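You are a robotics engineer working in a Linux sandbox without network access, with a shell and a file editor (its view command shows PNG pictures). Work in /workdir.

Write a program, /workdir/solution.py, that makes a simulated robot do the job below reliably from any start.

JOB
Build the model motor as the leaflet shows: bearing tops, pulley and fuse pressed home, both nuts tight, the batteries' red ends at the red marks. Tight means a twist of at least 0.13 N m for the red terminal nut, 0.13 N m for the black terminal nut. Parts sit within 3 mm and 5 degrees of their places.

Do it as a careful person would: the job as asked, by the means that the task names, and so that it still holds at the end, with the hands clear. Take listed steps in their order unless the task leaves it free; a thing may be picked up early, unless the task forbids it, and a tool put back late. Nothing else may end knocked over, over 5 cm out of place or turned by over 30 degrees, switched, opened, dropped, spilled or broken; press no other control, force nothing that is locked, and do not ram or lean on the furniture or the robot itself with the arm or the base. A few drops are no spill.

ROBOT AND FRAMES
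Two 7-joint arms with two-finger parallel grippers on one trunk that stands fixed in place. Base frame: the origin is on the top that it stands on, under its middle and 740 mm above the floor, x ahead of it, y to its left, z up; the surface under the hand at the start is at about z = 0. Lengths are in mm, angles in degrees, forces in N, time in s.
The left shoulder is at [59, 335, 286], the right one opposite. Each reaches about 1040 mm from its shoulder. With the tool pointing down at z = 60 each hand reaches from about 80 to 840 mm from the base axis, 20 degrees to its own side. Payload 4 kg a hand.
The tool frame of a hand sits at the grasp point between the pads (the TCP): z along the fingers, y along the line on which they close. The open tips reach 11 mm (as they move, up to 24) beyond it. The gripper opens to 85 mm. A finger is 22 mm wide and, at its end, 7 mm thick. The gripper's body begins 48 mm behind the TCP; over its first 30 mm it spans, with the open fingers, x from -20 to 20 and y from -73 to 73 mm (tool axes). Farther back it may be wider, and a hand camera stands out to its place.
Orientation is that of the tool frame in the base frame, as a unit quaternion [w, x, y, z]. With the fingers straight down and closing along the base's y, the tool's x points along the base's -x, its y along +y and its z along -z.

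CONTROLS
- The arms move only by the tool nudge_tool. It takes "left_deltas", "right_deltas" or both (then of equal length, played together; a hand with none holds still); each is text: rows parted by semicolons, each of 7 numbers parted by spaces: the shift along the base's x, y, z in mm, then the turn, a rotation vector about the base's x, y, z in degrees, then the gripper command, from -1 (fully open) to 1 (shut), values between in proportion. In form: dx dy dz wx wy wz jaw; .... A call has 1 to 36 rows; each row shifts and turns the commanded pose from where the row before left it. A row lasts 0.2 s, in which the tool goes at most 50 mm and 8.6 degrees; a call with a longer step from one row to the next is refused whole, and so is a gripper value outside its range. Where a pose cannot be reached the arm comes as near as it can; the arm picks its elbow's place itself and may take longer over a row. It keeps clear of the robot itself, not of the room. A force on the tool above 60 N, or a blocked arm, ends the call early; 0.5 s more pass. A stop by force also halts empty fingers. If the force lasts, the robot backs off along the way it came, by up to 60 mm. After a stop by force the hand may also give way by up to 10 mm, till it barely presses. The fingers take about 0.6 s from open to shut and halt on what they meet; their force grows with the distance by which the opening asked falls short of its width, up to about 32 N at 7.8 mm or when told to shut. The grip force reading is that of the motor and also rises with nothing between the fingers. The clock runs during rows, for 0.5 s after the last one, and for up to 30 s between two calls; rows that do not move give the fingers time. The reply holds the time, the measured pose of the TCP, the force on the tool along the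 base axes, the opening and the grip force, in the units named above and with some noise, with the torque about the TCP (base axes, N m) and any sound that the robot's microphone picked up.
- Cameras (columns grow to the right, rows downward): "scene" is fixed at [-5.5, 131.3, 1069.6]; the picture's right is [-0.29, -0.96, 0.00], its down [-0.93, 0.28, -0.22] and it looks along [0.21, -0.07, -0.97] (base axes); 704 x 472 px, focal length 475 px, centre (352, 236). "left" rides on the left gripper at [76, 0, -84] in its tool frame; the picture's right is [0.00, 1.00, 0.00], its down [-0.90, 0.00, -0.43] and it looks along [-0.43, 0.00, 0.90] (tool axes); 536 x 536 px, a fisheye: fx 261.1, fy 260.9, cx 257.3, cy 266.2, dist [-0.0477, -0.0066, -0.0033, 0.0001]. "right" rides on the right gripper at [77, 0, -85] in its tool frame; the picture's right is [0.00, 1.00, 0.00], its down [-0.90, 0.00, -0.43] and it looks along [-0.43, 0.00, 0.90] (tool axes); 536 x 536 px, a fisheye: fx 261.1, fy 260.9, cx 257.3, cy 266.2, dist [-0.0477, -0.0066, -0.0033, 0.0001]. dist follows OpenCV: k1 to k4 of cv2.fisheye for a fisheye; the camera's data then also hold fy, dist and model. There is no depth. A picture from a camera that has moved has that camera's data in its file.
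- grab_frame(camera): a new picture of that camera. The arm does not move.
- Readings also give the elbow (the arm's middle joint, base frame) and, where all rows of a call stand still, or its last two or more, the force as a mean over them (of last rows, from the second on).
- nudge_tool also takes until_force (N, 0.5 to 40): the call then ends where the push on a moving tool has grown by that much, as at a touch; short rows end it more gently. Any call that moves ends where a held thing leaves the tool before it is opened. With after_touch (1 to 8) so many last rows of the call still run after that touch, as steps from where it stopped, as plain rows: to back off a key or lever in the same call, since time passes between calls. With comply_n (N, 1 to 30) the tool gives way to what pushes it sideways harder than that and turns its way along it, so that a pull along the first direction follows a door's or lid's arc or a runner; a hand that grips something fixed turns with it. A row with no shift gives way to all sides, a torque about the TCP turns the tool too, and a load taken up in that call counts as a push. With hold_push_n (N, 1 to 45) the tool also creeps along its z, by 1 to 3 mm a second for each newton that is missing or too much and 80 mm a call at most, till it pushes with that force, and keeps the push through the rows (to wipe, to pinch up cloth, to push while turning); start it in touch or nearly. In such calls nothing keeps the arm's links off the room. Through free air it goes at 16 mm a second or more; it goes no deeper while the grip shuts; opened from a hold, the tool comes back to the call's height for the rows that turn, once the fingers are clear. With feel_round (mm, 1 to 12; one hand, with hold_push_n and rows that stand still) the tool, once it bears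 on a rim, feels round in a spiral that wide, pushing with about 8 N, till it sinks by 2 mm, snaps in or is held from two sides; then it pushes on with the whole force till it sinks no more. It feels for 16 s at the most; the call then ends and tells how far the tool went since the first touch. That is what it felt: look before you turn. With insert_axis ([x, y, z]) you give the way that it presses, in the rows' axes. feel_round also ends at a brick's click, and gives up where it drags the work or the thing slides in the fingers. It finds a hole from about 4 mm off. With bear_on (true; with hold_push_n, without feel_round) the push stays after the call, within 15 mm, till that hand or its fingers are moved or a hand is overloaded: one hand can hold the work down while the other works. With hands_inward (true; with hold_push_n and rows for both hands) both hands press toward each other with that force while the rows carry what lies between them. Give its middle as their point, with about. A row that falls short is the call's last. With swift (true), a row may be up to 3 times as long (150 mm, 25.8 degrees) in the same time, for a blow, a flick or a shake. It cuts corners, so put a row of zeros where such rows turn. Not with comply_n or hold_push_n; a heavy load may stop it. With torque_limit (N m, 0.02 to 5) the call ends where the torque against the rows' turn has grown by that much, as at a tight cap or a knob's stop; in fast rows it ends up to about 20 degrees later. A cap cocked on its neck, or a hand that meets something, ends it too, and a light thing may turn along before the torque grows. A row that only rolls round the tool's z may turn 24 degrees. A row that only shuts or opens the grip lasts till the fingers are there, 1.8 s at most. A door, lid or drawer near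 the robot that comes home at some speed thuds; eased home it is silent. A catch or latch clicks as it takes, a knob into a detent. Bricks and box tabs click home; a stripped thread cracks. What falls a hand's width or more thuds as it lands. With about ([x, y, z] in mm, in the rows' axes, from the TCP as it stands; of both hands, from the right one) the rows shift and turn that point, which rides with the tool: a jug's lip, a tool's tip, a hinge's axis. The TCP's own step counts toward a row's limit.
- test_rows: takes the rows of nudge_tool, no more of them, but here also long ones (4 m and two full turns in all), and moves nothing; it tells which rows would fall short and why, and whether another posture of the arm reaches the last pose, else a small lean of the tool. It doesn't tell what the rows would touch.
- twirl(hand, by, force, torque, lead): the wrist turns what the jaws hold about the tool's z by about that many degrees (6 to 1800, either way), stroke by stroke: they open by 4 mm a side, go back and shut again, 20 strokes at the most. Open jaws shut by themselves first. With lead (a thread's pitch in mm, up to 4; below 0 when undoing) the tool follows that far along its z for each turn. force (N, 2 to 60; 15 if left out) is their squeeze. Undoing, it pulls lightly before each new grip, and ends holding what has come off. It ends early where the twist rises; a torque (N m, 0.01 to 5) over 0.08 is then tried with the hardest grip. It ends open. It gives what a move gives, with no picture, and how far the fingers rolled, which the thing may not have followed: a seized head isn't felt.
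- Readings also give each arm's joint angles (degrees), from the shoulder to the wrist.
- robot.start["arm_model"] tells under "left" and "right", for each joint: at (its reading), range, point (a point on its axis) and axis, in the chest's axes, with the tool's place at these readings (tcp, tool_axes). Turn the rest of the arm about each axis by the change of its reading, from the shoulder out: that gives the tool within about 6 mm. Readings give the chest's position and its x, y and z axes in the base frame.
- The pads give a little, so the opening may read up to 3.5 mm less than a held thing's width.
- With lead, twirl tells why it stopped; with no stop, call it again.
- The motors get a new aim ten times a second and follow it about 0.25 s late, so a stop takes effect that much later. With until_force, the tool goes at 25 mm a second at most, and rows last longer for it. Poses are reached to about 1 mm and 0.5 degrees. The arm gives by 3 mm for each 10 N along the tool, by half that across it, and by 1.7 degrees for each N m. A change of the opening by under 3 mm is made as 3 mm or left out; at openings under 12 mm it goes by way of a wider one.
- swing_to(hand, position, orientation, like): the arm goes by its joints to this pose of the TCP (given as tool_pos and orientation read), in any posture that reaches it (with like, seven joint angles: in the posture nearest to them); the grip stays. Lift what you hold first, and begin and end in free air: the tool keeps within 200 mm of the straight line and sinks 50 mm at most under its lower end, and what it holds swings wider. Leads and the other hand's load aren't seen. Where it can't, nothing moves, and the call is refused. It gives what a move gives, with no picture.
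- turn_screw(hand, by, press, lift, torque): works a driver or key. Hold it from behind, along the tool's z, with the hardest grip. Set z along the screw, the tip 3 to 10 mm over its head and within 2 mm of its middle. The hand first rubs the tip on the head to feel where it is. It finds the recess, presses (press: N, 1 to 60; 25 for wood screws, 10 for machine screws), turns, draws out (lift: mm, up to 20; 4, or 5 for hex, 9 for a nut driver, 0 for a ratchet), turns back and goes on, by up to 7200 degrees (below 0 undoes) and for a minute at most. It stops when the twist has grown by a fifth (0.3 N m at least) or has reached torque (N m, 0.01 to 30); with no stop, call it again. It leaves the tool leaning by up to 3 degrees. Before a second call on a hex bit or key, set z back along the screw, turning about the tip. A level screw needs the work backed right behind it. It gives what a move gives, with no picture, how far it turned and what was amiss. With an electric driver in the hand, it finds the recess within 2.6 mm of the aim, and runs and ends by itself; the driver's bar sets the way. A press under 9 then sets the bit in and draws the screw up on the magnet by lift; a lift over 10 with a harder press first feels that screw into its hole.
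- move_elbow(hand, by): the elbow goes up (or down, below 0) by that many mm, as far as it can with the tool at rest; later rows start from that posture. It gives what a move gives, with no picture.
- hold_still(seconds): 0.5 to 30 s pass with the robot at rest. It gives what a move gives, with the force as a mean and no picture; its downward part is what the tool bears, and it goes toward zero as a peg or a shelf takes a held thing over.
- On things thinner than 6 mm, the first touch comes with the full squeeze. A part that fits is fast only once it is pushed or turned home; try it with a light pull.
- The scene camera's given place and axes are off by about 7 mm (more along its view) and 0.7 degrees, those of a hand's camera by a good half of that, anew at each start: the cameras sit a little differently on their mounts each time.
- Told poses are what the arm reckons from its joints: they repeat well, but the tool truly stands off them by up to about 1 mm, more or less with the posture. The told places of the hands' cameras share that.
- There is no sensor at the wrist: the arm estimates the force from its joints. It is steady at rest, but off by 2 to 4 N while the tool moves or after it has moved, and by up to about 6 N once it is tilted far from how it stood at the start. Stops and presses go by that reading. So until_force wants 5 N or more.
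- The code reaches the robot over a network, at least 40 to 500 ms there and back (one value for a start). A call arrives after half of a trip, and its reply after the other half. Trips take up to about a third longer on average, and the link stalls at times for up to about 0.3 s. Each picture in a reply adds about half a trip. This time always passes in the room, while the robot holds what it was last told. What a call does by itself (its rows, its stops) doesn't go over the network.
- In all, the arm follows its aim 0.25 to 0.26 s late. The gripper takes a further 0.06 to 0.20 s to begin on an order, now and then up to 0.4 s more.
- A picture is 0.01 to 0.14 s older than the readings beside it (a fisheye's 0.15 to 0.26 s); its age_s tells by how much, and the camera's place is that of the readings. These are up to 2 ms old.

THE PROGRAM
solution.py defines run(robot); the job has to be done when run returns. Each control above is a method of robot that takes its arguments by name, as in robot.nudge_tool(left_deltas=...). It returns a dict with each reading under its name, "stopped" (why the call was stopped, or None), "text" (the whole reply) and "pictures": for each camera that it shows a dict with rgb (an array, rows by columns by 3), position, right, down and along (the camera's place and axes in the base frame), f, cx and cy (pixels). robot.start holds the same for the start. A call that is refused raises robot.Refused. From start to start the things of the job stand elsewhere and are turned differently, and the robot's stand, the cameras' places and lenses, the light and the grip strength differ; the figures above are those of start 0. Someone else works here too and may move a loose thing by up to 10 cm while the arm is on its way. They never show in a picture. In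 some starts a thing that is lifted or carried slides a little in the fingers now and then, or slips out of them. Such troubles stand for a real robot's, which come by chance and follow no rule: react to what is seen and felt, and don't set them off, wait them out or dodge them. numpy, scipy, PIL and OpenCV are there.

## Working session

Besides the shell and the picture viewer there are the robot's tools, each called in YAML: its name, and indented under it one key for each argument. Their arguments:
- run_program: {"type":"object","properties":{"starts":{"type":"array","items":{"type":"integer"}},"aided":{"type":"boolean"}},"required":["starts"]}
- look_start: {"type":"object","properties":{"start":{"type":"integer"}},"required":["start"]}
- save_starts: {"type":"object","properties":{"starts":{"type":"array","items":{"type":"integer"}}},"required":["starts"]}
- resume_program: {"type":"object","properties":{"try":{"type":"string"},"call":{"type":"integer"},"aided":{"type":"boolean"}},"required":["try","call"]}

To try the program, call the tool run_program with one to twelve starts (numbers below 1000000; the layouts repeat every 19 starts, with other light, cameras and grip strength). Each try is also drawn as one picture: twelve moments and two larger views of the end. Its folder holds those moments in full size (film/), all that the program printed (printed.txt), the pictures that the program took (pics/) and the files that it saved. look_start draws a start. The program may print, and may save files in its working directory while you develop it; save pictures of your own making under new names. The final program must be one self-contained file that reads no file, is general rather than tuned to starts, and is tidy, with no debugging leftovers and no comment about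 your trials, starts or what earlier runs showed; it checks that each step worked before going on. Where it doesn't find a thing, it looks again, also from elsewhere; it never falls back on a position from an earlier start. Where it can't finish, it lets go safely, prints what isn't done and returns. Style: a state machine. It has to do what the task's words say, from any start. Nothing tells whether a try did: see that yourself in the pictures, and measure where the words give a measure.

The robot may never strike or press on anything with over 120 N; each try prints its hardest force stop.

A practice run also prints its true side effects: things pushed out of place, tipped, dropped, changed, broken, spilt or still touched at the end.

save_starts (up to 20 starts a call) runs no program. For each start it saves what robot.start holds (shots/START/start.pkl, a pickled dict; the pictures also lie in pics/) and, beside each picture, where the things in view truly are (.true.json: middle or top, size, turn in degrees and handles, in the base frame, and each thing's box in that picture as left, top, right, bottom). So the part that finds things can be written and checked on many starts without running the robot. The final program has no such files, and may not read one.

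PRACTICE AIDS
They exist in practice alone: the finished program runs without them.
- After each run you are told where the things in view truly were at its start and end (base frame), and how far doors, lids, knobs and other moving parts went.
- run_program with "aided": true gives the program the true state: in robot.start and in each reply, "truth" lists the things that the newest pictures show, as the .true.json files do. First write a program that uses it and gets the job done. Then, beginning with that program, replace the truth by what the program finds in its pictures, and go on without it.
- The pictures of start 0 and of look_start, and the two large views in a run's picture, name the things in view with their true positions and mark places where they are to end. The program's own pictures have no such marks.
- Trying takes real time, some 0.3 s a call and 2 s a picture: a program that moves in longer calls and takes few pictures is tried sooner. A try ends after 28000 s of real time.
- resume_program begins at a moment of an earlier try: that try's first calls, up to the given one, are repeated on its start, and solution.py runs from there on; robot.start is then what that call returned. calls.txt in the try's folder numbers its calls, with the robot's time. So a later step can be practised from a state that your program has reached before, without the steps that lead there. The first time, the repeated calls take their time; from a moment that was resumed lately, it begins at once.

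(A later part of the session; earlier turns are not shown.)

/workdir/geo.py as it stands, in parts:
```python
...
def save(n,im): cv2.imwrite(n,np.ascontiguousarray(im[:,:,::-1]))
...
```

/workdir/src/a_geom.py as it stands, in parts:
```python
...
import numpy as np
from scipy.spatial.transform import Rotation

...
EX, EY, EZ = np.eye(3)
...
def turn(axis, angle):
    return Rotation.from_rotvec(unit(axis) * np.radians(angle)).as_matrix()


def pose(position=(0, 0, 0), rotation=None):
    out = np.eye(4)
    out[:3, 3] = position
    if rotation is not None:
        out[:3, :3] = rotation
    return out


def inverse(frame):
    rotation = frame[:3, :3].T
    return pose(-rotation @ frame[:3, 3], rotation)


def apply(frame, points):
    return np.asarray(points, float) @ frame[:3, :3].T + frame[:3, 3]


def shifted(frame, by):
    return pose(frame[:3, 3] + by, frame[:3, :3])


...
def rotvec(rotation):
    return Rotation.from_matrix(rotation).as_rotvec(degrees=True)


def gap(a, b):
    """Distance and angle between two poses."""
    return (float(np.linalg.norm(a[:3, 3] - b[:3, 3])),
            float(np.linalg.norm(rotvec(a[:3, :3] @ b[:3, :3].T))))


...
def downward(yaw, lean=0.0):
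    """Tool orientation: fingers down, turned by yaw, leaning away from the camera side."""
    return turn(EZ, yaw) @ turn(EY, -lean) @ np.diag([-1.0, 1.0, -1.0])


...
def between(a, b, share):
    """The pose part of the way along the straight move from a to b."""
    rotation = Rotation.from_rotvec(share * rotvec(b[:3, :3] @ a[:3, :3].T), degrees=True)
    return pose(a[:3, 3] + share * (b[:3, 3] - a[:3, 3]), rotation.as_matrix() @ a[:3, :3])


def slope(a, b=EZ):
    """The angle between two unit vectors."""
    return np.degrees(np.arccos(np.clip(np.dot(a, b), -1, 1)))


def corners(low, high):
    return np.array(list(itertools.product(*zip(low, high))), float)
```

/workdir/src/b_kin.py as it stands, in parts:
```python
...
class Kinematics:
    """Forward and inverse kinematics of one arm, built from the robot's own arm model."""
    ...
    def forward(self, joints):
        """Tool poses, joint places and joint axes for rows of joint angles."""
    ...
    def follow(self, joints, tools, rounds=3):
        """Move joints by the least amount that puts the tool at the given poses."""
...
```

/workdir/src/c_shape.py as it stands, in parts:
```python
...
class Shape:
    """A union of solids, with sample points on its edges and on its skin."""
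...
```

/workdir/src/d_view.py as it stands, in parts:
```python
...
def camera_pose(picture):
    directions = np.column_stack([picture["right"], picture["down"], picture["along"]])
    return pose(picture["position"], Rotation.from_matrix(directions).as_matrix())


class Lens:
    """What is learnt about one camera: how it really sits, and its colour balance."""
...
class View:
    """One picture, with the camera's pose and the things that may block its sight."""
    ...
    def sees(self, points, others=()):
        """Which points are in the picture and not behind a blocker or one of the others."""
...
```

```bash
cd /workdir; cat > src/g_arm.py <<'E'


# ---------------------------------------------------------------------------
# The hands and arms
# ---------------------------------------------------------------------------

class Trouble(Exception):
    """A move or a check has failed; the state machine decides what to do about it."""


FULL_OPENING = 85.0
PAD_LENGTH, PAD_HALF_WIDTH = 37.5, 11.0
TOUCH = 6.0

# Spheres (x, y, z, radius) that hold a hand and its wrist, in the tool frame.
HAND_SPHERES = np.array(
    [(0, s * y, z, r) for s in BOTH for y, z, r in ((18, 8, 22), (38, -30, 28), (48, -70, 28))]
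    + [(0, 0, -80, 42), (-44, 0, -105, 28), (82, 0, -100, 32), (58, 20, -160, 36), (58, -20, -160, 36)]
    + [(0, 0, z, 48) for z in (-130, -175, -220, -265, -310)], float)


def fingertip(width):
    """How far the fingertips reach beyond the TCP at a given opening."""
    return np.sqrt(55 ** 2 - ((width - 13) / 2) ** 2) - 30.9


@lru_cache(None)
def hand_boxes(width):
    """Low and high corners of the boxes that hold the half of a hand on the tool's +y side."""
    tip, y = fingertip(width), width / 2
    return np.array([
        [(-11, y, tip - PAD_LENGTH), (11, y + 7.5, tip)],
        [(-11, y, tip - 40), (11, y + 13, tip - 7)],
        [(-14, y, tip - 55), (14, y + 20, tip - 38)],
        [(-14.5, y, tip - 60), (14.5, y + 32, tip - 44)],
        [(-20, y, -50), (20, y / 2 + 51, tip - 56)],
        [(-21, 0, -97), (21, 75, -48)],
        [(-42, 0, -190), (42, 44, -94)],
        [(-61, 0, -130), (-30, 23, -78)],
        [(40, 0, -132), (108, 25, -73)],
        [(35, 0, -192), (92, 48, -122)]])


@lru_cache(None)
def hand_shape(width):
    """The part of a hand that its own camera sees."""
    return Shape([Box((a[0], b[0]), (s * a[1], s * b[1]), (a[2], b[2]), "hand")
                  for a, b in hand_boxes(width)[:6] for s in BOTH])


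@lru_cache(None)
def hand_corners(width):
    half = np.vstack([corners(*box) for box in hand_boxes(width)])
    return np.vstack([half, half * (1, -1, 1)])


def hand_clearance(tool, width, points):
    """The least distance between the hand and any of the points."""
    local = apply(inverse(tool), points)
    local[:, 1] = np.abs(local[:, 1])
    least = np.inf
    for low, high in hand_boxes(width):
        out = np.maximum(low - local, local - high)
        least = min(least, np.maximum(np.maximum(out[:, 0], out[:, 1]), out[:, 2]).min(initial=np.inf))
    return least


def tool_pose(reply, name):
    w, *vector = reply[name + "_orientation"]
    return pose(reply[name + "_tool_pos"], Rotation.from_quat([*vector, w]).as_matrix())


class Arm:
    """One arm with its hand and camera: its latest readings and its plain moves."""

    def __init__(self, robot, name):
        start = robot.start
        chest = pose(start["chest position"], Rotation.from_matrix(np.array(start["chest axes"]).T).as_matrix())
        self.robot, self.name, self.lens = robot, name, Lens()
        self.kinematics = Kinematics(start["arm_model"][name], chest)
        self.side = np.sign(self.kinematics.shoulder[1])
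        self.mount = inverse(tool_pose(start, name)) @ camera_pose(start["pictures"][name])
        self.jaw = -1.0
        self.load = np.zeros((0, 3))
        self.read(start)

    def read(self, reply):
        self.tool = tool_pose(reply, self.name)
        self.joints = np.array(reply[self.name + "_joint angles"], float)
        self.width = float(reply[self.name + "_gripper_width"])
        self.force = np.array(reply[self.name + "_wrist_force"], float)
        return reply

    def call(self, control, **arguments):
        try:
            return self.read(getattr(self.robot, control)(**arguments))
        except self.robot.Refused as refusal:
            raise Trouble(f"{control} was refused: {refusal}") from None

    def spheres(self, joints):
        """Centres, for each row of joint angles, and radii of spheres that hold the arm and hand."""
        tools, points, _ = self.kinematics.forward(joints)
        hand = HAND_SPHERES[:, :3] @ tools[:, :3, :3].transpose(0, 2, 1) + tools[:, None, :3, 3]
        links = [points[:, a, None] + np.linspace(0.25, 1, 5)[:, None] * (points[:, b] - points[:, a])[:, None]
                 for a, b in ((5, 3), (3, 1))]
        return np.concatenate([hand, *links], 1), np.r_[HAND_SPHERES[:, 3], np.full(10, 55.0)]

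    def lowest(self, tool):
        """Height of the lowest point of the hand and its load."""
        return apply(tool, np.vstack([hand_corners(30), self.load]))[:, 2].min()

    def nudge(self, steps, **options):
        """Play rows of six numbers each, with the grip as it is."""
        rows = "; ".join(" ".join(f"{v:.3f}" for v in (*step, self.jaw)) for step in steps)
        return self.call("nudge_tool", **{self.name + "_deltas": rows}, **options)

    def steps_to(self, goal, pace, start=None):
        start = self.tool if start is None else start
        distance, angle = gap(start, goal)
        count = int(np.clip(max(distance / pace, angle / 7 + 1), 1, 34))
        return [np.r_[goal[:3, 3] - start[:3, 3], rotvec(goal[:3, :3] @ start[:3, :3].T)] / count] * count

    def slide(self, goal, pace=24.0):
        """Go straight to a pose through free air."""
        reply = self.nudge(self.steps_to(goal, pace))
        distance, angle = gap(self.tool, goal)
        if reply["stopped"] or distance > 4 or angle > 3:
            raise Trouble(f"the {self.name} arm fell {distance:.0f} mm short: {reply['stopped']}")

    def probe(self, goal, pace=1.2, force=TOUCH):
        """Go slowly toward a pose; tells whether something was touched on the way."""
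        return self.nudge(self.steps_to(goal, pace), until_force=force)["stopped"] is not None

    def swing(self, goal, joints):
        x, y, z, w = Rotation.from_matrix(goal[:3, :3]).as_quat()
        reply = self.call("swing_to", hand=self.name, position=goal[:3, 3].tolist(),
                          orientation=[float(v) for v in (w, x, y, z)], like=joints.tolist())
        if reply["stopped"]:
            raise Trouble(f"the {self.name} arm was stopped: {reply['stopped']}")

    def open_to(self, width):
        jaw = float(np.clip(1 - 2 * width / FULL_OPENING, -1, 1))
        if jaw != self.jaw:
            self.jaw = jaw
            self.nudge([np.zeros(6)])

    def rest(self):
        return self.call("hold_still", seconds=0.5)

    def look(self):
        self.rest()
        picture = self.robot.grab_frame(camera=self.name)["pictures"][self.name]
        self.tool = camera_pose(picture) @ inverse(self.mount)
        return View(picture, self.lens, [(hand_shape(round(self.width)), self.tool, 1.0)])
E
cat > src/h_room.py <<'E'


# ---------------------------------------------------------------------------
# Finding postures and ways that keep clear of the room
# ---------------------------------------------------------------------------

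SWIVELS = np.array([0, 20, -20, 40, -40, 65, -65])
TRAVEL_HEIGHT = 115.0
MAST = np.array([(-0.2 * z, 0, z, 55 if z < 100 else 35) for z in range(20, 700, 45)], float)
SIGHT = turn(EY, -12) @ EZ


class Room:
    """The large obstacles: the table, the leaflet, the camera mast and the arms themselves."""

    def __init__(self, arms):
        self.arms = arms
        self.leaflet_foot = 470.0
        pedestals = [(*arm.kinematics.shoulder[:2], z, 50) for arm in arms for z in range(0, 300, 35)]
        self.fixed = np.vstack([MAST, pedestals])

    def other(self, arm):
        return self.arms[1 - self.arms.index(arm)]

    def parked(self, arm):
        """Tool pose and joint angles of an arm that waits at its side."""
        tool = pose(arm.kinematics.shoulder * (1, 1, 0) + (170, 230 * arm.side, 330), downward(55 * arm.side + 120))
        return tool, arm.kinematics.postures(tool, 0)[0]

    def clearance(self, arm, joints, other_joints=None):
        """For each row of joint angles, the least distance to the large obstacles."""
        other = self.other(arm)
        centres, radii = arm.spheres(joints)
        theirs, their_radii = other.spheres(self.parked(other)[1] if other_joints is None else other_joints)
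        least = ((self.leaflet_foot - centres[..., 0] + 0.45 * centres[..., 2]) * 0.91 - radii).min(1)
        least = np.minimum(least, (centres[:, 11:, 2] - radii[11:] - 40).min(1))
        for mine, balls in ((slice(None, -5), self.fixed), (slice(None), np.column_stack([theirs[0], their_radii]))):
            distances = cdist(centres[:, mine].reshape(-1, 3), balls[:, :3]) - balls[:, 3]
            least = np.minimum(least, (distances.min(1).reshape(len(centres), -1) - radii[mine]).min(1))
        return least

    def strain(self, arm, joints, other_joints=None):
        """A cost for postures near a joint's limit, a stretched wrist or an obstacle (inf if unusable)."""
        slack = arm.kinematics.slack(joints).min(1)
        clear = self.clearance(arm, joints, other_joints)
        cost = (2 * np.maximum(1 - slack / 15, 0) + np.maximum(1 - clear / 40, 0) * 2
                + np.maximum(1 - np.abs(joints[:, [1, 5]]).max(1) / 25, 0)
                + np.maximum(1 - np.abs(joints[:, 5]) / 15, 0) * 0.7 + np.maximum(1 - joints[:, 3] / 45, 0) * 4)
        return np.where((slack > 3) & (clear > 6), cost, np.inf)

    def raised(self, arm, tool):
        return shifted(tool, EZ * max(TRAVEL_HEIGHT - arm.lowest(tool), 0))

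    def postures(self, arm, tools, other_joints=None):
        """For each tool pose the best joint angles and their cost; the way up from it counts too."""
        highs = np.repeat([self.raised(arm, tool) for tool in tools], len(SWIVELS), 0)
        swivels = np.tile(SWIVELS, len(tools))
        joints = arm.kinematics.postures(np.repeat(tools, len(SWIVELS), 0), swivels)
        cost = np.full(len(joints), np.inf)
        good = np.flatnonzero(np.isfinite(joints).all(1))
        if len(good):
            cost[good] = self.strain(arm, joints[good], other_joints) + np.abs(swivels[good]) / 90
            good = np.flatnonzero(np.isfinite(cost))
        if len(good):
            high, error = arm.kinematics.follow(joints[good], highs[good], 4)
            cost[good] += np.where(error < 1, 0.3 * self.strain(arm, high, other_joints), np.inf)
        best = cost.reshape(len(tools), -1).argmin(1) + np.arange(len(tools)) * len(SWIVELS)
        return joints[best], cost[best]

    def straight(self, arm, goal):
        """The joint angles at the end of a straight move, or None if the arm cannot make it."""
        distance, angle = gap(arm.tool, goal)
        path, count = [arm.joints], int(max(distance / 25, angle / 8)) + 1
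        for i in range(count):
            joints, error = arm.kinematics.follow(path[-1], between(arm.tool, goal, (i + 1) / count))
            if error[0] > 1 or np.abs(joints[0] - path[-1]).max() > 35:
                return None
            path.append(joints[0])
        strain = self.strain(arm, np.array(path[1:]), self.other(arm).joints)
        return path[-1] if np.isfinite(strain).all() else None

    def swing_is_clear(self, arm, start, end):
        path = np.linspace(start, end, 25)
        tools = arm.kinematics.forward(path)[0]
        places = tools[:, :3, 3]
        clear = self.clearance(arm, path, self.other(arm).joints)
        return (min(arm.lowest(tool) for tool in tools) > TRAVEL_HEIGHT - 15
                and clear.min() > min(20, clear[0] - 2, clear[-1] - 2)
                and places[:, 2].min() > places[[0, -1], 2].min() - 40
                and np.linalg.norm(places - np.linspace(places[0], places[-1], 25), axis=1).max() < 180)

    def ways(self, arm, start, end):
        """Chains of postures that lead from start to end, the shorter ones first."""
        yield [end]
        tools = arm.kinematics.forward([start, end])[0]
        middle = arm.kinematics.forward((start + end) / 2)[0][0]
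        places = [middle[:3, 3], tools[:, :3, 3].mean(0), *tools[:, :3, 3],
                  arm.kinematics.shoulder + (280, -60 * arm.side, -80)]
        for rise, place, rotation in itertools.product((40, 120, 220), places, (middle, tools[0], tools[1])):
            via, cost = self.postures(arm, [pose(place + EZ * rise, rotation[:3, :3])], self.other(arm).joints)
            if np.isfinite(cost[0]):
                yield [via[0], end]
        ends = [self.postures(arm, [shifted(tool, EZ * 120)], self.other(arm).joints) for tool in tools]
        if all(np.isfinite(cost[0]) for _, cost in ends):
            yield [joints[0] for joints, _ in ends] + [end]

    def swing(self, arm, joints):
        """Swing from where the arm is in free air to a posture in free air."""
        refusals = 0
        for way in self.ways(arm, arm.joints, joints):
            if refusals < 6 and all(self.swing_is_clear(arm, a, b) for a, b in zip([arm.joints] + way, way)):
                try:
                    for via in way:
                        arm.swing(arm.kinematics.forward(via)[0][0], via)
                    return
                except Trouble:
                    refusals += 1
        raise Trouble(f"there is no free way for the {arm.name} arm")

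    def rise(self, arm):
        if arm.lowest(arm.tool) < TRAVEL_HEIGHT - 2:
            arm.slide(self.raised(arm, arm.tool))

    def park(self, arm):
        tool, joints = self.parked(arm)
        if gap(arm.tool, tool)[0] > 10:
            self.rise(arm)
            self.swing(arm, joints)

    def travel(self, arm, tool, joints, alone=True):
        """Up, across and down to a tool pose, with the other arm out of the way."""
        if alone:
            self.park(self.other(arm))
        self.rise(arm)
        self.swing(arm, arm.kinematics.follow(joints, self.raised(arm, tool), 5)[0][0])
        if gap(arm.tool, tool)[0] > 3:
            arm.slide(tool)

    def viewpoints(self, arm, point, distance, rotations):
        """(cost, tool pose, joint angles) for each way to look at a point, the cheapest first."""
        tools = [pose(point - rotation @ (distance * SIGHT + arm.mount[:3, 3]), rotation) for rotation in rotations]
        joints, costs = self.postures(arm, tools)
        found = [(cost + np.abs(q - arm.joints).max() / 150 + slope(-tool[:3, :3] @ SIGHT) / 20, tool, q)
                 for cost, tool, q in zip(costs, tools, joints) if np.isfinite(cost)]
        return sorted(found, key=lambda entry: entry[0])
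E
sed -i 's/^from scipy.spatial.transform import Rotation/from scipy.spatial.distance import cdist\nfrom scipy.spatial.transform import Rotation/' src/a_geom.py
cat > build.py <<'E'
import glob
def text(): return ''.join(open(f).read() for f in sorted(glob.glob('/workdir/src/*.py')))
if __name__=='__main__':
    open('/workdir/core.py','w').write(text()); print(len(text().splitlines()),'lines')
E
cat > dev.py <<'E'
import sys,pickle,time,json,os,builtins
import numpy as np
class Rec:
    """robot wrapper that records every call"""
    def __init__(s,robot):
        s._r=robot; s.start=robot.start; s.Refused=robot.Refused; s.n=0; s.f=open('log.txt','w'); s.rec=open('rec.pkl','wb'); s.t0=time.time(); s.last=robot.start
        pickle.dump(('start',{},robot.start),s.rec)
    def log(s,*a): print(f'[{s.n} {time.time()-s.t0:.0f}s]',*a,file=s.f,flush=True)
    def __getattr__(s,name):
        def f(**k):
            s.n+=1
            try: r=getattr(s._r,name)(**k)
            except s.Refused as e:
                s.log('REFUSED',name,e); pickle.dump((name,k,('refused',str(e))),s.rec); raise
            pickle.dump((name,k,r),s.rec); s.rec.flush(); s.last=r
            return r
        return f
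def records(run):
    import glob
    f=open(glob.glob(f'/workdir/runs/{run}*/rec.pkl')[0],'rb'); out=[]
    while True:
        try: out.append(pickle.load(f))
        except (EOFError,pickle.UnpicklingError): return out
E
python3 build.py; cat > tmp/t1.py <<'E'
import sys; sys.path.insert(0,'/workdir')
from core import *
import geo,time
np.set_printoptions(precision=1,suppress=True,linewidth=170)
class R: pass
for s in (0,6):
    r=R(); r.start=geo.start(s); arms=[Arm(r,'left'),Arm(r,'right')]; room=Room(arms)
    for a in arms: print(a.joints,room.parked(a)[1],room.swing_is_clear(a,a.joints,room.parked(a)[1]),room.clearance(a,a.joints[None]))
rots=[downward(y,l) for y in range(0,360,30) for l in (-15,0,12,30)]
for a in arms:
  for x in (100,340):
    for y in (420,170,-80,-330,-560):
        t=time.time(); v=room.viewpoints(a,np.array([x,y,0.]),270,rots)
        print(a.name,x,y,len(v),v and (round(v[0][0],2),v[0][1][:3,3],v[0][1][:3,2]*90,v[0][2]),round(time.time()-t,2))
E
python3 tmp/t1.py
```

```text
1067 lines
[ -7.5  17.7 -40.2  93.8  11.9  72.9 145.1] [-53.6  -2.9   0.1 105.1   0.   77.8  58.8] True [133.3]
[-10.4  20.3 -46.4  94.1  15.3  72.  141. ] [-53.6  -2.9   0.1 105.1   0.   77.8 -61.2] True [126.9]
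[ 19.3  26.6 -22.7  81.6  10.4  73.7 137.3] [-53.6  -2.9   0.1 105.1   0.   77.8  58.8] True [96.9]
[117.2 -30.2  71.4  98.9  28.5  91.4 132.3] [-53.7  -2.9   0.2 105.1   0.   77.8 -61.2] True [190.7]
left 100 420 17 (np.float64(2.41), array([133.1, 477.6, 167.2]), array([-11.6, -20.2, -86.9]), array([-123.8,   18.9,  -73.7,  132.4,   17.8,   58.8,  157.1])) 0.03
left 100 170 31 (np.float64(0.59), array([157.6, 136.9, 167.2]), array([-20.2,  11.6, -86.9]), array([ 54.2,  10.4,   0.1, 127.5,  -7.3,  56. , 160.8])) 0.03
left 100 -80 40 (np.float64(0.44), array([157.5, -46.7, 167.2]), array([-20.2, -11.6, -86.9]), array([ 63.4,  20.3,   0. , 112.7, -20.4,  48. , 100.4])) 0.03
left 100 -330 3 (np.float64(4.12), array([ 161.8, -294.4,  165.2]), array([-39. , -22.5, -77.9]), array([ 66.5,  47.8,  -0. ,  67.6, -33.3,  64.9, -82. ])) 0.02
left 100 -560 1 (np.float64(7.01), array([ 135.7, -498.3,  165.2]), array([-22.5, -39. , -77.9]), array([  77.4,   70.5,   -0. ,   18.2,  -21.1,   69.6, -133.8])) 0.02
left 340 420 42 (np.float64(0.49), array([373.1, 477.6, 167.2]), array([-11.6, -20.2, -86.9]), array([-31.7,  24.4,   0. , 105.7,  -7.9,  63.4, 156.1])) 0.03
left 340 170 44 (np.float64(0.31), array([397.5, 203.3, 167.2]), array([-20.2, -11.6, -86.9]), array([ 11.9,  24.6,   0. , 105.4, -11.3,  61.8, 144.6])) 0.03
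left 340 -80 45 (np.float64(0.31), array([406.4, -79.9, 167.2]), array([-23.3,   0. , -86.9]), array([ 43.7,  45.3,   0. ,  66.2, -10.5,  79.6, 139.2])) 0.03
left 340 -330 18 (np.float64(0.61), array([ 373.1, -272.4,  167.2]), array([-11.6, -20.2, -86.9]), array([ 56.3,  52.6,  -0. ,  51.2, -14.3,  70. ,  67.8])) 0.02
left 340 -560 1 (np.float64(6.39), array([ 304.4, -498.2,  165.2]), array([ 22.5, -39. , -77.9]), array([ 76.3,  72. ,  -0. ,  14.9,   9. ,  64.4, 161.8])) 0.01
right 100 420 2 (np.float64(5.44), array([157.3, 387.2, 167.4]), array([-20.2,  11.6, -86.9]), array([ 76.1,  65.6,  -0. ,  23.2, -14.4,  87. ,  74.2])) 0.02
right 100 170 36 (np.float64(0.63), array([166. , 170.3, 167.4]), array([-23.3,   0. , -86.9]), array([ 69.4,  37.9,   0. ,  80.9, -15.2,  67.3, 117.2])) 0.03
right 100 -80 37 (np.float64(0.63), array([166. , -79.7, 167.4]), array([-23.3,   0. , -86.9]), array([ 53.2,  13.3,   0.1, 123.5, -15. ,  53.3, 137. ])) 0.03
right 100 -330 5 (np.float64(3.93), array([ 171.7, -330.3,  165.1]), array([-45. ,   0. , -77.9]), array([-45.2,  22.7, -56.6, 132.5,  12.9,  65.4, -22.8])) 0.02
right 100 -560 40 (np.float64(1.57), array([  67.2, -617.3,  167.4]), array([ 11.6,  20.2, -86.9]), array([-95.4,  18.4,   0.1, 115.8,  -7.2,  59.8, 159.8])) 0.03
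right 340 420 6 (np.float64(1.16), array([307.2, 362.7, 167.4]), array([ 11.6,  20.2, -86.9]), array([ 71.5,  55.7,  -0. ,  44.7,   3.3,  65. , -12.5])) 0.02
right 340 170 41 (np.float64(0.63), array([373.3, 113. , 167.4]), array([-11.6,  20.2, -86.9]), array([ 46.4,  35.6,  -0. ,  85.4, -17.4,  55.9,  83. ])) 0.03
right 340 -80 45 (np.float64(0.73), array([406. , -79.7, 167.4]), array([-23.3,   0. , -86.9]), array([ 30.3,  33.3,   0. ,  89.8,  -8. ,  70.2, 153.3])) 0.03
right 340 -330 41 (np.float64(1.06), array([ 373.3, -387. ,  167.4]), array([-11.6,  20.2, -86.9]), array([-19.9,  20.2,   0.1, 112.8, -11.2,  59.1, 146.7])) 0.03
right 340 -560 45 (np.float64(1.29), array([ 340.3, -626. ,  167.4]), array([  0. ,  23.3, -86.9]), array([-53.4,  30.4,   0. ,  95. ,  -9.7,  67. , 148.2])) 0.03
```

```bash
cd /workdir; sed -i 's/downward(55 \* arm.side + 120)/downward(55 * arm.side + 180)/' src/h_room.py; python3 build.py; cat > solution.py <<'E'
import sys; sys.path.insert(0,'/workdir')
from core import *
from dev import Rec
def run(robot):
    r=Rec(robot); arms=[Arm(r,'left'),Arm(r,'right')]; room=Room(arms)
    rots=[downward(y,l) for y in range(0,360,30) for l in (0,12,30)]
    for a,pts in zip(arms,([(330,130),(120,150),(220,290),(330,420)],[(330,-130),(120,-150),(300,-370),(160,-540),(340,-580)])):
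        for p in pts:
            for c,T,q in room.viewpoints(a,np.array([*p,0.]),270,rots)[:3]:
                try: room.travel(a,T,q); a.look(); r.log(a.name,p,'ok',round(c,2),np.round(a.joints-q)); break
                except Trouble as e: r.log('trouble',e)
    room.park(arms[1]); r.grab_frame(camera='scene')
E
```

```text
1067 lines
```

run_program:
  starts: [0,3,6,9]
  aided: true

```text
start 0: the program ran to its end; ended at 70 s after 34 calls; force stops 1, the hardest at 61 N; side effects: none; picture: runs/009_start0/film.png
truly, at the start (base frame, mm): motor base middle [277.0, 32.0, 34.0], turned -24.0 degrees; steel yoke middle [440.0, 236.0, 28.0], turned 170.0 degrees; red magnet middle [365.0, 330.0, 20.0], turned -158.0 degrees; blue magnet middle [319.0, 303.0, 20.0], turned -94.0 degrees; bearing post middle [404.0, 378.0, 31.0], turned 50.0 degrees; bearing post middle [384.0, -174.0, 31.0], turned 109.0 degrees; wound armature middle [443.0, -232.0, 29.0], turned -98.0 degrees; brush holder middle [283.0, -160.0, 29.0], turned -90.0 degrees; brush holder middle [387.0, -380.0, 9.0], turned -9.0 degrees; fat green battery middle [127.0, 194.0, 13.0], turned -99.0 degrees; fat green battery middle [264.0, 236.0, 18.0], turned -92.0 degrees; bearing top middle [359.0, 275.0, 11.0], turned 49.0 degrees; bearing top middle [372.0, -219.0, 11.0], turned -152.0 degrees; orange pulley middle [375.0, -285.0, 12.0], turned -90.0 degrees; red terminal nut middle [313.0, -364.0, 9.0], turned 9.0 degrees; black terminal nut middle [186.0, -280.0, 9.0], turned -27.0 degrees
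truly, at the end (base frame, mm): motor base middle [277.0, 32.0, 34.0], turned -24.0 degrees; steel yoke middle [440.0, 236.0, 28.0], turned 170.0 degrees; red magnet middle [365.0, 330.0, 20.0], turned -158.0 degrees; blue magnet middle [319.0, 303.0, 20.0], turned -94.0 degrees; bearing post middle [404.0, 378.0, 31.0], turned 50.0 degrees; bearing post middle [384.0, -174.0, 31.0], turned 109.0 degrees; wound armature middle [443.0, -232.0, 29.0], turned -98.0 degrees; brush holder middle [283.0, -160.0, 29.0], turned -90.0 degrees; brush holder middle [387.0, -380.0, 9.0], turned -9.0 degrees; fat green battery middle [127.0, 194.0, 13.0], turned -99.0 degrees; fat green battery middle [264.0, 236.0, 18.0], turned -92.0 degrees; bearing top middle [359.0, 275.0, 11.0], turned 49.0 degrees; bearing top middle [372.0, -219.0, 11.0], turned -152.0 degrees; orange pulley middle [375.0, -285.0, 12.0], turned -90.0 degrees; red terminal nut middle [313.0, -364.0, 9.0], turned 9.0 degrees; black terminal nut middle [186.0, -280.0, 9.0], turned -27.0 degrees

start 3: the program ran to its end; ended at 69 s after 31 calls; force stops 0; side effects: none; picture: runs/009_start3/film.png
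truly, at the start (base frame, mm): motor base middle [336.0, -259.0, 34.0], turned -9.0 degrees; steel yoke middle [433.0, -72.0, 28.0], turned -90.0 degrees; red magnet middle [462.0, -14.0, 20.0], turned 11.0 degrees; blue magnet middle [471.0, 77.0, 20.0], turned -151.0 degrees; bearing post middle [292.0, -8.0, 31.0], turned -81.0 degrees; bearing post middle [385.0, -396.0, 26.0], turned -67.0 degrees; wound armature middle [443.0, -532.0, 29.0], turned -96.0 degrees; brush holder middle [284.0, -460.0, 29.0], turned -90.0 degrees; brush holder middle [284.0, -515.0, 29.0], turned -90.0 degrees; fat green battery middle [127.0, -105.0, 13.0], turned -71.0 degrees; fat green battery middle [275.0, -62.0, 18.0], turned -90.0 degrees; bearing top middle [314.0, -64.0, 11.0], turned 19.0 degrees; bearing top middle [374.0, -540.0, 11.0], turned -134.0 degrees; orange pulley middle [363.0, -617.0, 12.0], turned -23.0 degrees; red terminal nut middle [310.0, -575.0, 12.0], turned -90.0 degrees; black terminal nut middle [91.0, -570.0, 7.0], turned -168.0 degrees
truly, at the end (base frame, mm): motor base middle [336.0, -259.0, 34.0], turned -9.0 degrees; steel yoke middle [433.0, -72.0, 28.0], turned -90.0 degrees; red magnet middle [462.0, -14.0, 20.0], turned 11.0 degrees; blue magnet middle [471.0, 77.0, 20.0], turned -151.0 degrees; bearing post middle [292.0, -8.0, 31.0], turned -81.0 degrees; bearing post middle [385.0, -396.0, 26.0], turned -67.0 degrees; wound armature middle [443.0, -532.0, 29.0], turned -96.0 degrees; brush holder middle [284.0, -460.0, 29.0], turned -90.0 degrees; brush holder middle [284.0, -515.0, 29.0], turned -90.0 degrees; fat green battery middle [127.0, -105.0, 13.0], turned -71.0 degrees; fat green battery middle [275.0, -62.0, 18.0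], turned -90.0 degrees; bearing top middle [314.0, -64.0, 11.0], turned 19.0 degrees; bearing top middle [374.0, -540.0, 11.0], turned -134.0 degrees; orange pulley middle [363.0, -617.0, 12.0], turned -23.0 degrees; red terminal nut middle [310.0, -575.0, 12.0], turned -90.0 degrees; black terminal nut middle [91.0, -570.0, 7.0], turned -168.0 degrees

start 6: the program ran to its end; ended at 70 s after 31 calls; force stops 0; side effects: none; picture: runs/009_start6/film.png
truly, at the start (base frame, mm): motor base middle [219.0, -5.0, 34.0], turned -30.0 degrees; steel yoke middle [383.0, 178.0, 28.0], turned -90.0 degrees; red magnet middle [390.0, 295.0, 20.0], turned 96.0 degrees; blue magnet middle [424.0, 273.0, 20.0], turned 79.0 degrees; bearing post middle [251.0, 286.0, 31.0], turned 163.0 degrees; bearing post middle [334.0, -95.0, 7.0], turned -100.0 degrees; wound armature middle [393.0, -282.0, 29.0], turned -82.0 degrees; brush holder middle [233.0, -210.0, 29.0], turned -90.0 degrees; brush holder middle [350.0, -397.0, 24.0], turned 132.0 degrees; fat green battery middle [67.0, 170.0, 13.0], turned 179.0 degrees; fat green battery middle [43.0, 231.0, 13.0], turned 43.0 degrees; bearing top middle [277.0, 234.0, 11.0], turned 132.0 degrees; bearing top middle [297.0, -262.0, 11.0], turned -90.0 degrees; orange pulley middle [325.0, -335.0, 12.0], turned -90.0 degrees; red terminal nut middle [255.0, -377.0, 12.0], turned 68.0 degrees; black terminal nut middle [210.0, -431.0, 9.0], turned 144.0 degrees
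truly, at the end (base frame, mm): motor base middle [219.0, -5.0, 34.0], turned -30.0 degrees; steel yoke middle [383.0, 178.0, 28.0], turned -90.0 degrees; red magnet middle [390.0, 295.0, 20.0], turned 96.0 degrees; blue magnet middle [424.0, 273.0, 20.0], turned 79.0 degrees; bearing post middle [251.0, 286.0, 31.0], turned 163.0 degrees; bearing post middle [334.0, -95.0, 7.0], turned -100.0 degrees; wound armature middle [393.0, -282.0, 29.0], turned -82.0 degrees; brush holder middle [233.0, -210.0, 29.0], turned -90.0 degrees; brush holder middle [350.0, -397.0, 24.0], turned 132.0 degrees; fat green battery middle [67.0, 170.0, 13.0], turned 179.0 degrees; fat green battery middle [43.0, 231.0, 13.0], turned 43.0 degrees; bearing top middle [277.0, 234.0, 11.0], turned 132.0 degrees; bearing top middle [297.0, -262.0, 11.0], turned -90.0 degrees; orange pulley middle [325.0, -335.0, 12.0], turned -90.0 degrees; red terminal nut middle [255.0, -377.0, 12.0], turned 68.0 degrees; black terminal nut middle [210.0, -431.0, 9.0], turned 144.0 degrees

start 9: the program ran to its end; ended at 79 s after 34 calls; force stops 1, the hardest at 60 N; side effects: none; picture: runs/009_start9/film.png
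truly, at the start (base frame, mm): motor base middle [327.0, 15.0, 34.0], turned -99.0 degrees; steel yoke middle [433.0, 228.0, 28.0], turned -90.0 degrees; red magnet middle [288.0, 384.0, 20.0], turned 155.0 degrees; blue magnet middle [505.0, 317.0, 15.0], turned 81.0 degrees; bearing post middle [305.0, 269.0, 31.0], turned -21.0 degrees; bearing post middle [347.0, -160.0, 32.0], turned -90.0 degrees; wound armature middle [443.0, -232.0, 29.0], turned -98.0 degrees; brush holder middle [304.0, -281.0, 29.0], turned 129.0 degrees; brush holder middle [283.0, -215.0, 29.0], turned -90.0 degrees; fat green battery middle [275.0, 325.0, 18.0], turned -90.0 degrees; fat green battery middle [250.0, 286.0, 18.0], turned -179.0 degrees; bearing top middle [382.0, 282.0, 11.0], turned 129.0 degrees; bearing top middle [349.0, -229.0, 11.0], turned 71.0 degrees; orange pulley middle [375.0, -285.0, 12.0], turned -90.0 degrees; red terminal nut middle [296.0, -352.0, 9.0], turned -148.0 degrees; black terminal nut middle [242.0, -315.0, 12.0], turned 43.0 degrees
truly, at the end (base frame, mm): motor base middle [327.0, 15.0, 34.0], turned -99.0 degrees; steel yoke middle [433.0, 228.0, 28.0], turned -90.0 degrees; red magnet middle [288.0, 384.0, 20.0], turned 155.0 degrees; blue magnet middle [505.0, 317.0, 15.0], turned 81.0 degrees; bearing post middle [305.0, 269.0, 31.0], turned -21.0 degrees; bearing post middle [347.0, -160.0, 32.0], turned -90.0 degrees; wound armature middle [443.0, -232.0, 29.0], turned -98.0 degrees; brush holder middle [304.0, -281.0, 29.0], turned 129.0 degrees; brush holder middle [283.0, -215.0, 29.0], turned -90.0 degrees; fat green battery middle [275.0, 325.0, 18.0], turned -90.0 degrees; fat green battery middle [250.0, 286.0, 18.0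], turned -179.0 degrees; bearing top middle [382.0, 282.0, 11.0], turned 129.0 degrees; bearing top middle [349.0, -229.0, 11.0], turned 71.0 degrees; orange pulley middle [375.0, -285.0, 12.0], turned -90.0 degrees; red terminal nut middle [296.0, -352.0, 9.0], turned -148.0 degrees; black terminal nut middle [242.0, -315.0, 12.0], turned 43.0 degrees
```

```bash
cd /workdir; ls runs; tail -n 20 runs/*/log.txt | tail -60; ls -l --time-style=full-iso runs/*/rec.pkl
```

```text
002_start1
003_start1
004_start1
005_start17
006_start17
007_start17
008_start17
009_start0
009_start3
009_start6
009_start9
==> runs/008_start17/log.txt <==
no ik left [163.19  55.99 120.28] [  88.87   11.86    0.12  148.87   83.55   18.62 -129.12]
plate [130.1  30.   37.7] [0.2, 1.6, -0.1]
table [130.8 117.2  33.9] [0.2, -0.1, 1.3]

==> runs/009_start0/log.txt <==
[4 3s] left (330, 130) ok 0.87 [ 1.  0.  1. -0. -0.  0.  0.]
[7 6s] left (120, 150) ok 1.91 [-6.  0. -7. -0.  1.  0. -1.]
[10 7s] left (220, 290) ok 2.19 [-1. -0. -2. -0.  0.  0. -1.]
[13 9s] left (330, 420) ok 1.09 [ 2. -0.  3.  0. -1.  0.  1.]
[17 11s] right (330, -130) ok 1.15 [-0. -0. -0.  0.  0. -0. -0.]
[20 13s] right (120, -150) ok 1.5 [-3.  0. -3.  0.  0. -0. -0.]
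[23 15s] right (300, -370) ok 1.4 [ 8. -0.  8.  0. -1. -0.  1.]
[26 16s] right (160, -540) ok 1.07 [ 7. -0.  7.  0. -0. -0.  0.]
[28 17s] trouble the right arm fell 10 mm short: None
[30 18s] trouble the right arm fell 11 mm short: None
[32 19s] trouble the right arm fell 22 mm short: stopped in row 1 (right hand): the force on the tool passed its limit at 61 N (the readings are from after the stop); the commanded pose is now the measured one

==> runs/009_start3/log.txt <==
[4 4s] left (330, 130) ok 1.13 [-0. -0. -0.  0.  0. -0. -0.]
[7 5s] left (120, 150) ok 1.99 [-8.  0. -8. -0. -1. -0.  1.]
[10 8s] left (220, 290) ok 2.59 [ 1. -2.  3.  0. -2. -1.  3.]
[13 10s] left (330, 420) ok 1.11 [-3.  0. -3. -0.  1. -0. -0.]
[17 12s] right (330, -130) ok 1.17 [-0.  0. -0. -0.  0.  0. -0.]
[20 14s] right (120, -150) ok 1.5 [-5.  0. -5. -0.  1.  0. -1.]
[23 16s] right (300, -370) ok 1.37 [ 2.  0.  2. -0.  0.  0. -0.]
[26 17s] right (160, -540) ok 1.0 [ 3. -0.  3.  0. -0. -0.  0.]
[29 18s] right (340, -580) ok 0.75 [-1. -0. -1.  0.  1. -0. -1.]

==> runs/009_start6/log.txt <==
[4 3s] left (330, 130) ok 0.82 [-1.  0. -2. -0.  1.  0. -1.]
[7 5s] left (120, 150) ok 1.99 [-8.  0. -8. -0. -1.  0.  1.]
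[10 7s] left (220, 290) ok 2.6 [ 1. -2.  2.  0. -2. -1.  3.]
[13 10s] left (330, 420) ok 1.12 [-5.  0. -5. -0.  1.  0. -1.]
[17 12s] right (330, -130) ok 1.12 [-0.  0. -0. -0.  0.  0. -1.]
[20 13s] right (120, -150) ok 1.5 [-2.  0. -2.  0. -0. -0.  0.]
[23 15s] right (300, -370) ok 1.39 [10. -0. 10.  0. -1.  0.  1.]
[26 17s] right (160, -540) ok 1.09 [ 6.  0.  6.  0. -0.  0.  0.]
[29 18s] right (340, -580) ok 0.75 [-0.  0. -0. -0.  0.  0. -0.]

==> runs/009_start9/log.txt <==
[4 3s] left (330, 130) ok 0.85 [ 1.  0.  1. -0. -0.  0.  0.]
[7 6s] left (120, 150) ok 1.91 [-7.  0. -7. -0.  1. -0. -1.]
[10 7s] left (220, 290) ok 2.19 [-1. -0. -2.  0.  0. -0. -1.]
[13 9s] left (330, 420) ok 1.09 [ 2.  0.  2. -0. -0.  0.  0.]
[17 12s] right (330, -130) ok 1.23 [-3.  0. -4. -0.  1. -0. -2.]
[20 14s] right (120, -150) ok 1.7 [-7.  0. -7. -0.  1. -0. -1.]
[23 17s] right (300, -370) ok 1.4 [11. -0. 11.  0. -0.  0.  1.]
[26 18s] right (160, -540) ok 1.1 [ 7. -0.  7.  0. -0. -0.  0.]
[28 19s] trouble the right arm fell 10 mm short: None
[30 20s] trouble the right arm fell 10 mm short: None
[32 21s] trouble the right arm fell 22 mm short: stopped in row 1 (right hand): the force on the tool passed its limit at 60 N (the readings are from after the stop); the commanded pose is now the measured one
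-rw-r--r-- 1 agent agent 10746077 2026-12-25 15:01:54.770627479 +0000 runs/009_start0/rec.pkl
-rw-r--r-- 1 agent agent 11593893 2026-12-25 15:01:55.030627489 +0000 runs/009_start3/rec.pkl
-rw-r--r-- 1 agent agent 11593863 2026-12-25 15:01:54.762627479 +0000 runs/009_start6/rec.pkl
-rw-r--r-- 1 agent agent 10746152 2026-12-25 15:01:57.466627578 +0000 runs/009_start9/rec.pkl
```

View /workdir/runs/009_start0/film.png

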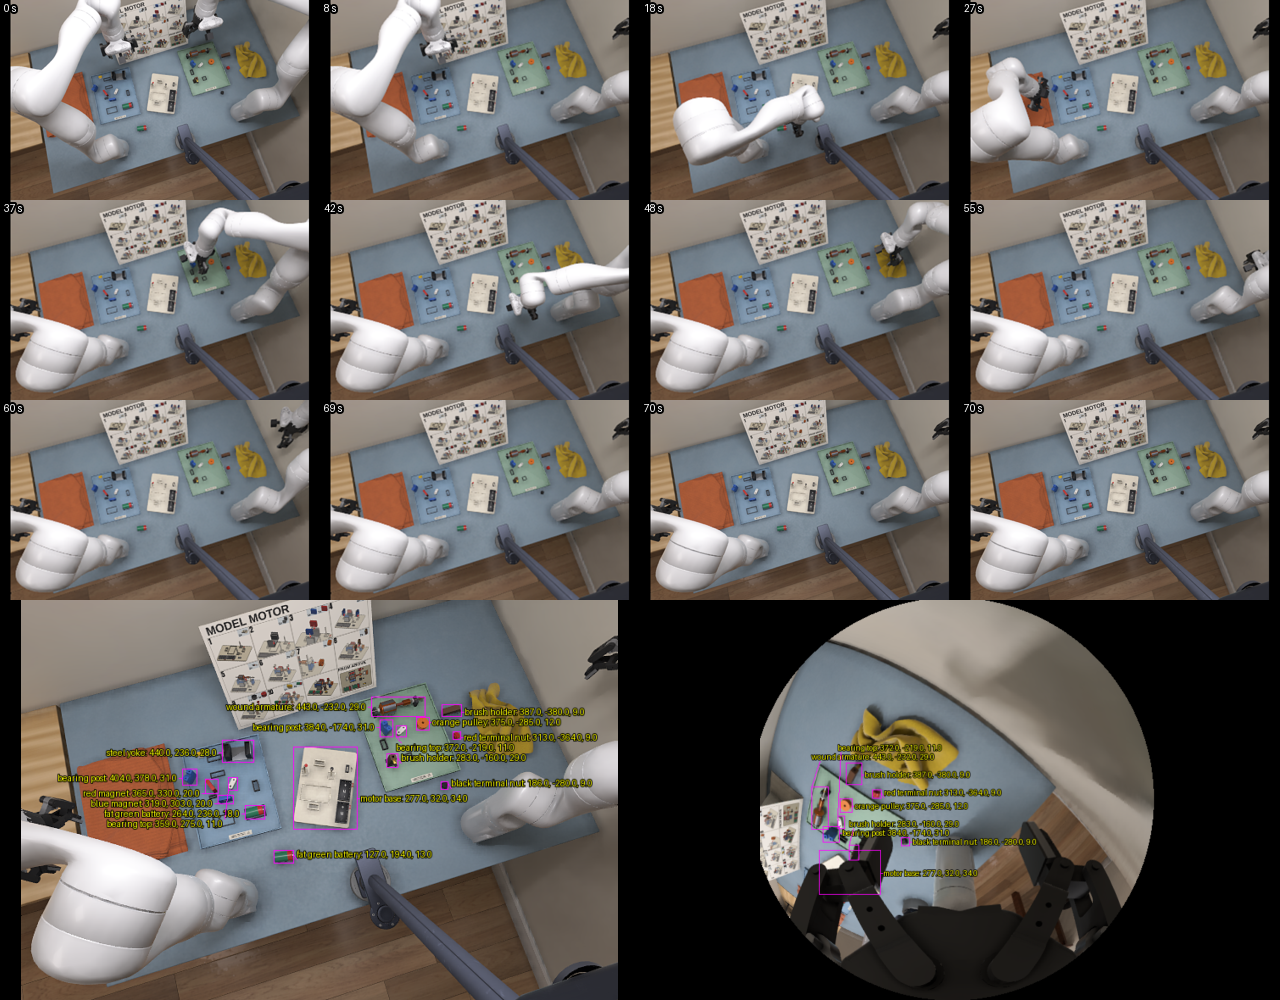

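```bash
cd /workdir; python3 - <<'E'
from dev import *
import geo
R=records('009_start0')
for i,(n,k,r) in enumerate(R):
    if i>=24 and n!='grab_frame': print(i,n,{a:(np.round(b).tolist() if a in('position','like') else str(b)[:50]) for a,b in k.items() if a!='orientation'},r['right_tool_pos'],r['right_wrist_force'],r['right_ft_torque'],r['right_joint angles'],r['stopped'], r['text'][:200] if i in(27,28) else '')
P=[r['pictures'][k['camera']]['rgb'] for n,k,r in R if n=='grab_frame']
geo.save('tmp/a.jpg',np.vstack([np.hstack(P[:4]),np.hstack(P[4:8])]))
E
```

```text
24 swing_to {'hand': 'right', 'position': [160.0, -561.0, 179.0], 'like': [-67.0, 3.0, 0.0, 130.0, -0.0, 46.0, 157.0]} [160.2, -560.6, 178.2] [-0.9, 1.6, -1.1] [-0.09, -0.12, -0.03] [-60.0, 3.2, 7.2, 130.8, -0.5, 46.1, 157.5] None 
25 hold_still {'seconds': '0.5'} [160.4, -560.6, 178.3] [-0.8, 1.6, -1.1] [-0.1, -0.1, -0.03] [-59.9, 3.1, 7.2, 130.7, -0.4, 46.1, 157.4] None 
27 swing_to {'hand': 'right', 'position': [340.0, -601.0, 179.0], 'like': [-44.0, 20.0, 0.0, 108.0, -0.0, 52.0, 134.0]} [337.1, -592.3, 178.9] [-11.3, 21.1, 3.8] [-2.23, -1.15, -0.32] [-42.0, 17.1, 1.0, 112.4, 1.0, 47.7, 132.1] None time_s: 56.9
left_tool_pos: [229.5, 559.9, 330.3]
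left_orientation: [0.0, 0.886, 0.463, -0.001]
left_wrist_force: [0.2, -0.2, -1.4]
left_ft_torque: [0.02, 0.11, -0.01]
left_gripper_width: 85.3
left_gr
28 nudge_tool {'right_deltas': '2.829 -8.823 -0.210 2.674 1.377 0.162 -1.000'} [336.8, -591.3, 179.5] [-20.5, 42.0, 7.4] [-4.32, -1.89, -0.48] [-42.2, 17.5, 0.9, 111.7, 0.7, 48.9, 132.5] None time_s: 57.8
left_tool_pos: [229.6, 560.0, 330.1]
left_orientation: [0.0, 0.886, 0.463, -0.001]
left_wrist_force: [0.2, -0.2, -1.3]
left_ft_torque: [0.03, 0.12, -0.01]
left_gripper_width: 85.3
left_gr
29 swing_to {'hand': 'right', 'position': [329.0, -598.0, 179.0], 'like': [-45.0, 19.0, 0.0, 110.0, -0.0, 51.0, 105.0]} [335.9, -590.9, 179.4] [8.3, 16.8, 1.0] [-1.49, 0.68, 0.23] [-40.0, 18.1, 1.9, 110.8, 2.6, 50.4, 101.4] None 
30 nudge_tool {'right_deltas': '-6.522 -7.358 -0.710 2.380 -1.141 -1.239 -1.000'} [336.2, -590.1, 179.7] [18.6, 34.1, 2.7] [-3.07, 1.53, 0.58] [-40.7, 17.9, 1.7, 110.9, 1.7, 50.3, 102.6] None 
31 swing_to {'hand': 'right', 'position': [322.0, -591.0, 179.0], 'like': [-45.0, 17.0, 0.0, 112.0, -0.0, 51.0, 75.0]} [333.4, -575.7, 179.8] [16.7, 31.2, 2.4] [-1.81, 0.5, 1.9] [-41.0, 16.6, -0.4, 112.9, 2.5, 49.6, 74.1] None 
32 nudge_tool {'right_deltas': '-11.728 -14.800 -1.110 1.928 -0.552 -5.166 -1.000'} [335.9, -573.5, 181.2] [-1.5, 2.4, -0.4] [-0.42, -0.25, 0.0] [-41.0, 16.2, -0.3, 113.1, 1.4, 49.3, 73.1] stopped in row 1 (right hand): the force on the tool passed its limit at 61 N (the readings are from after the stop); the commanded pose is now the measured one 
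33 swing_to {'hand': 'right', 'position': [230.0, -560.0, 330.0], 'like': [-54.0, -3.0, 0.0, 105.0, 0.0, 78.0, -1.0]} [230.3, -558.1, 329.4] [1.2, 6.0, -3.1] [-0.63, 0.2, 0.29] [-46.0, -3.4, 6.2, 105.7, 1.2, 77.5, -2.2] None 
```

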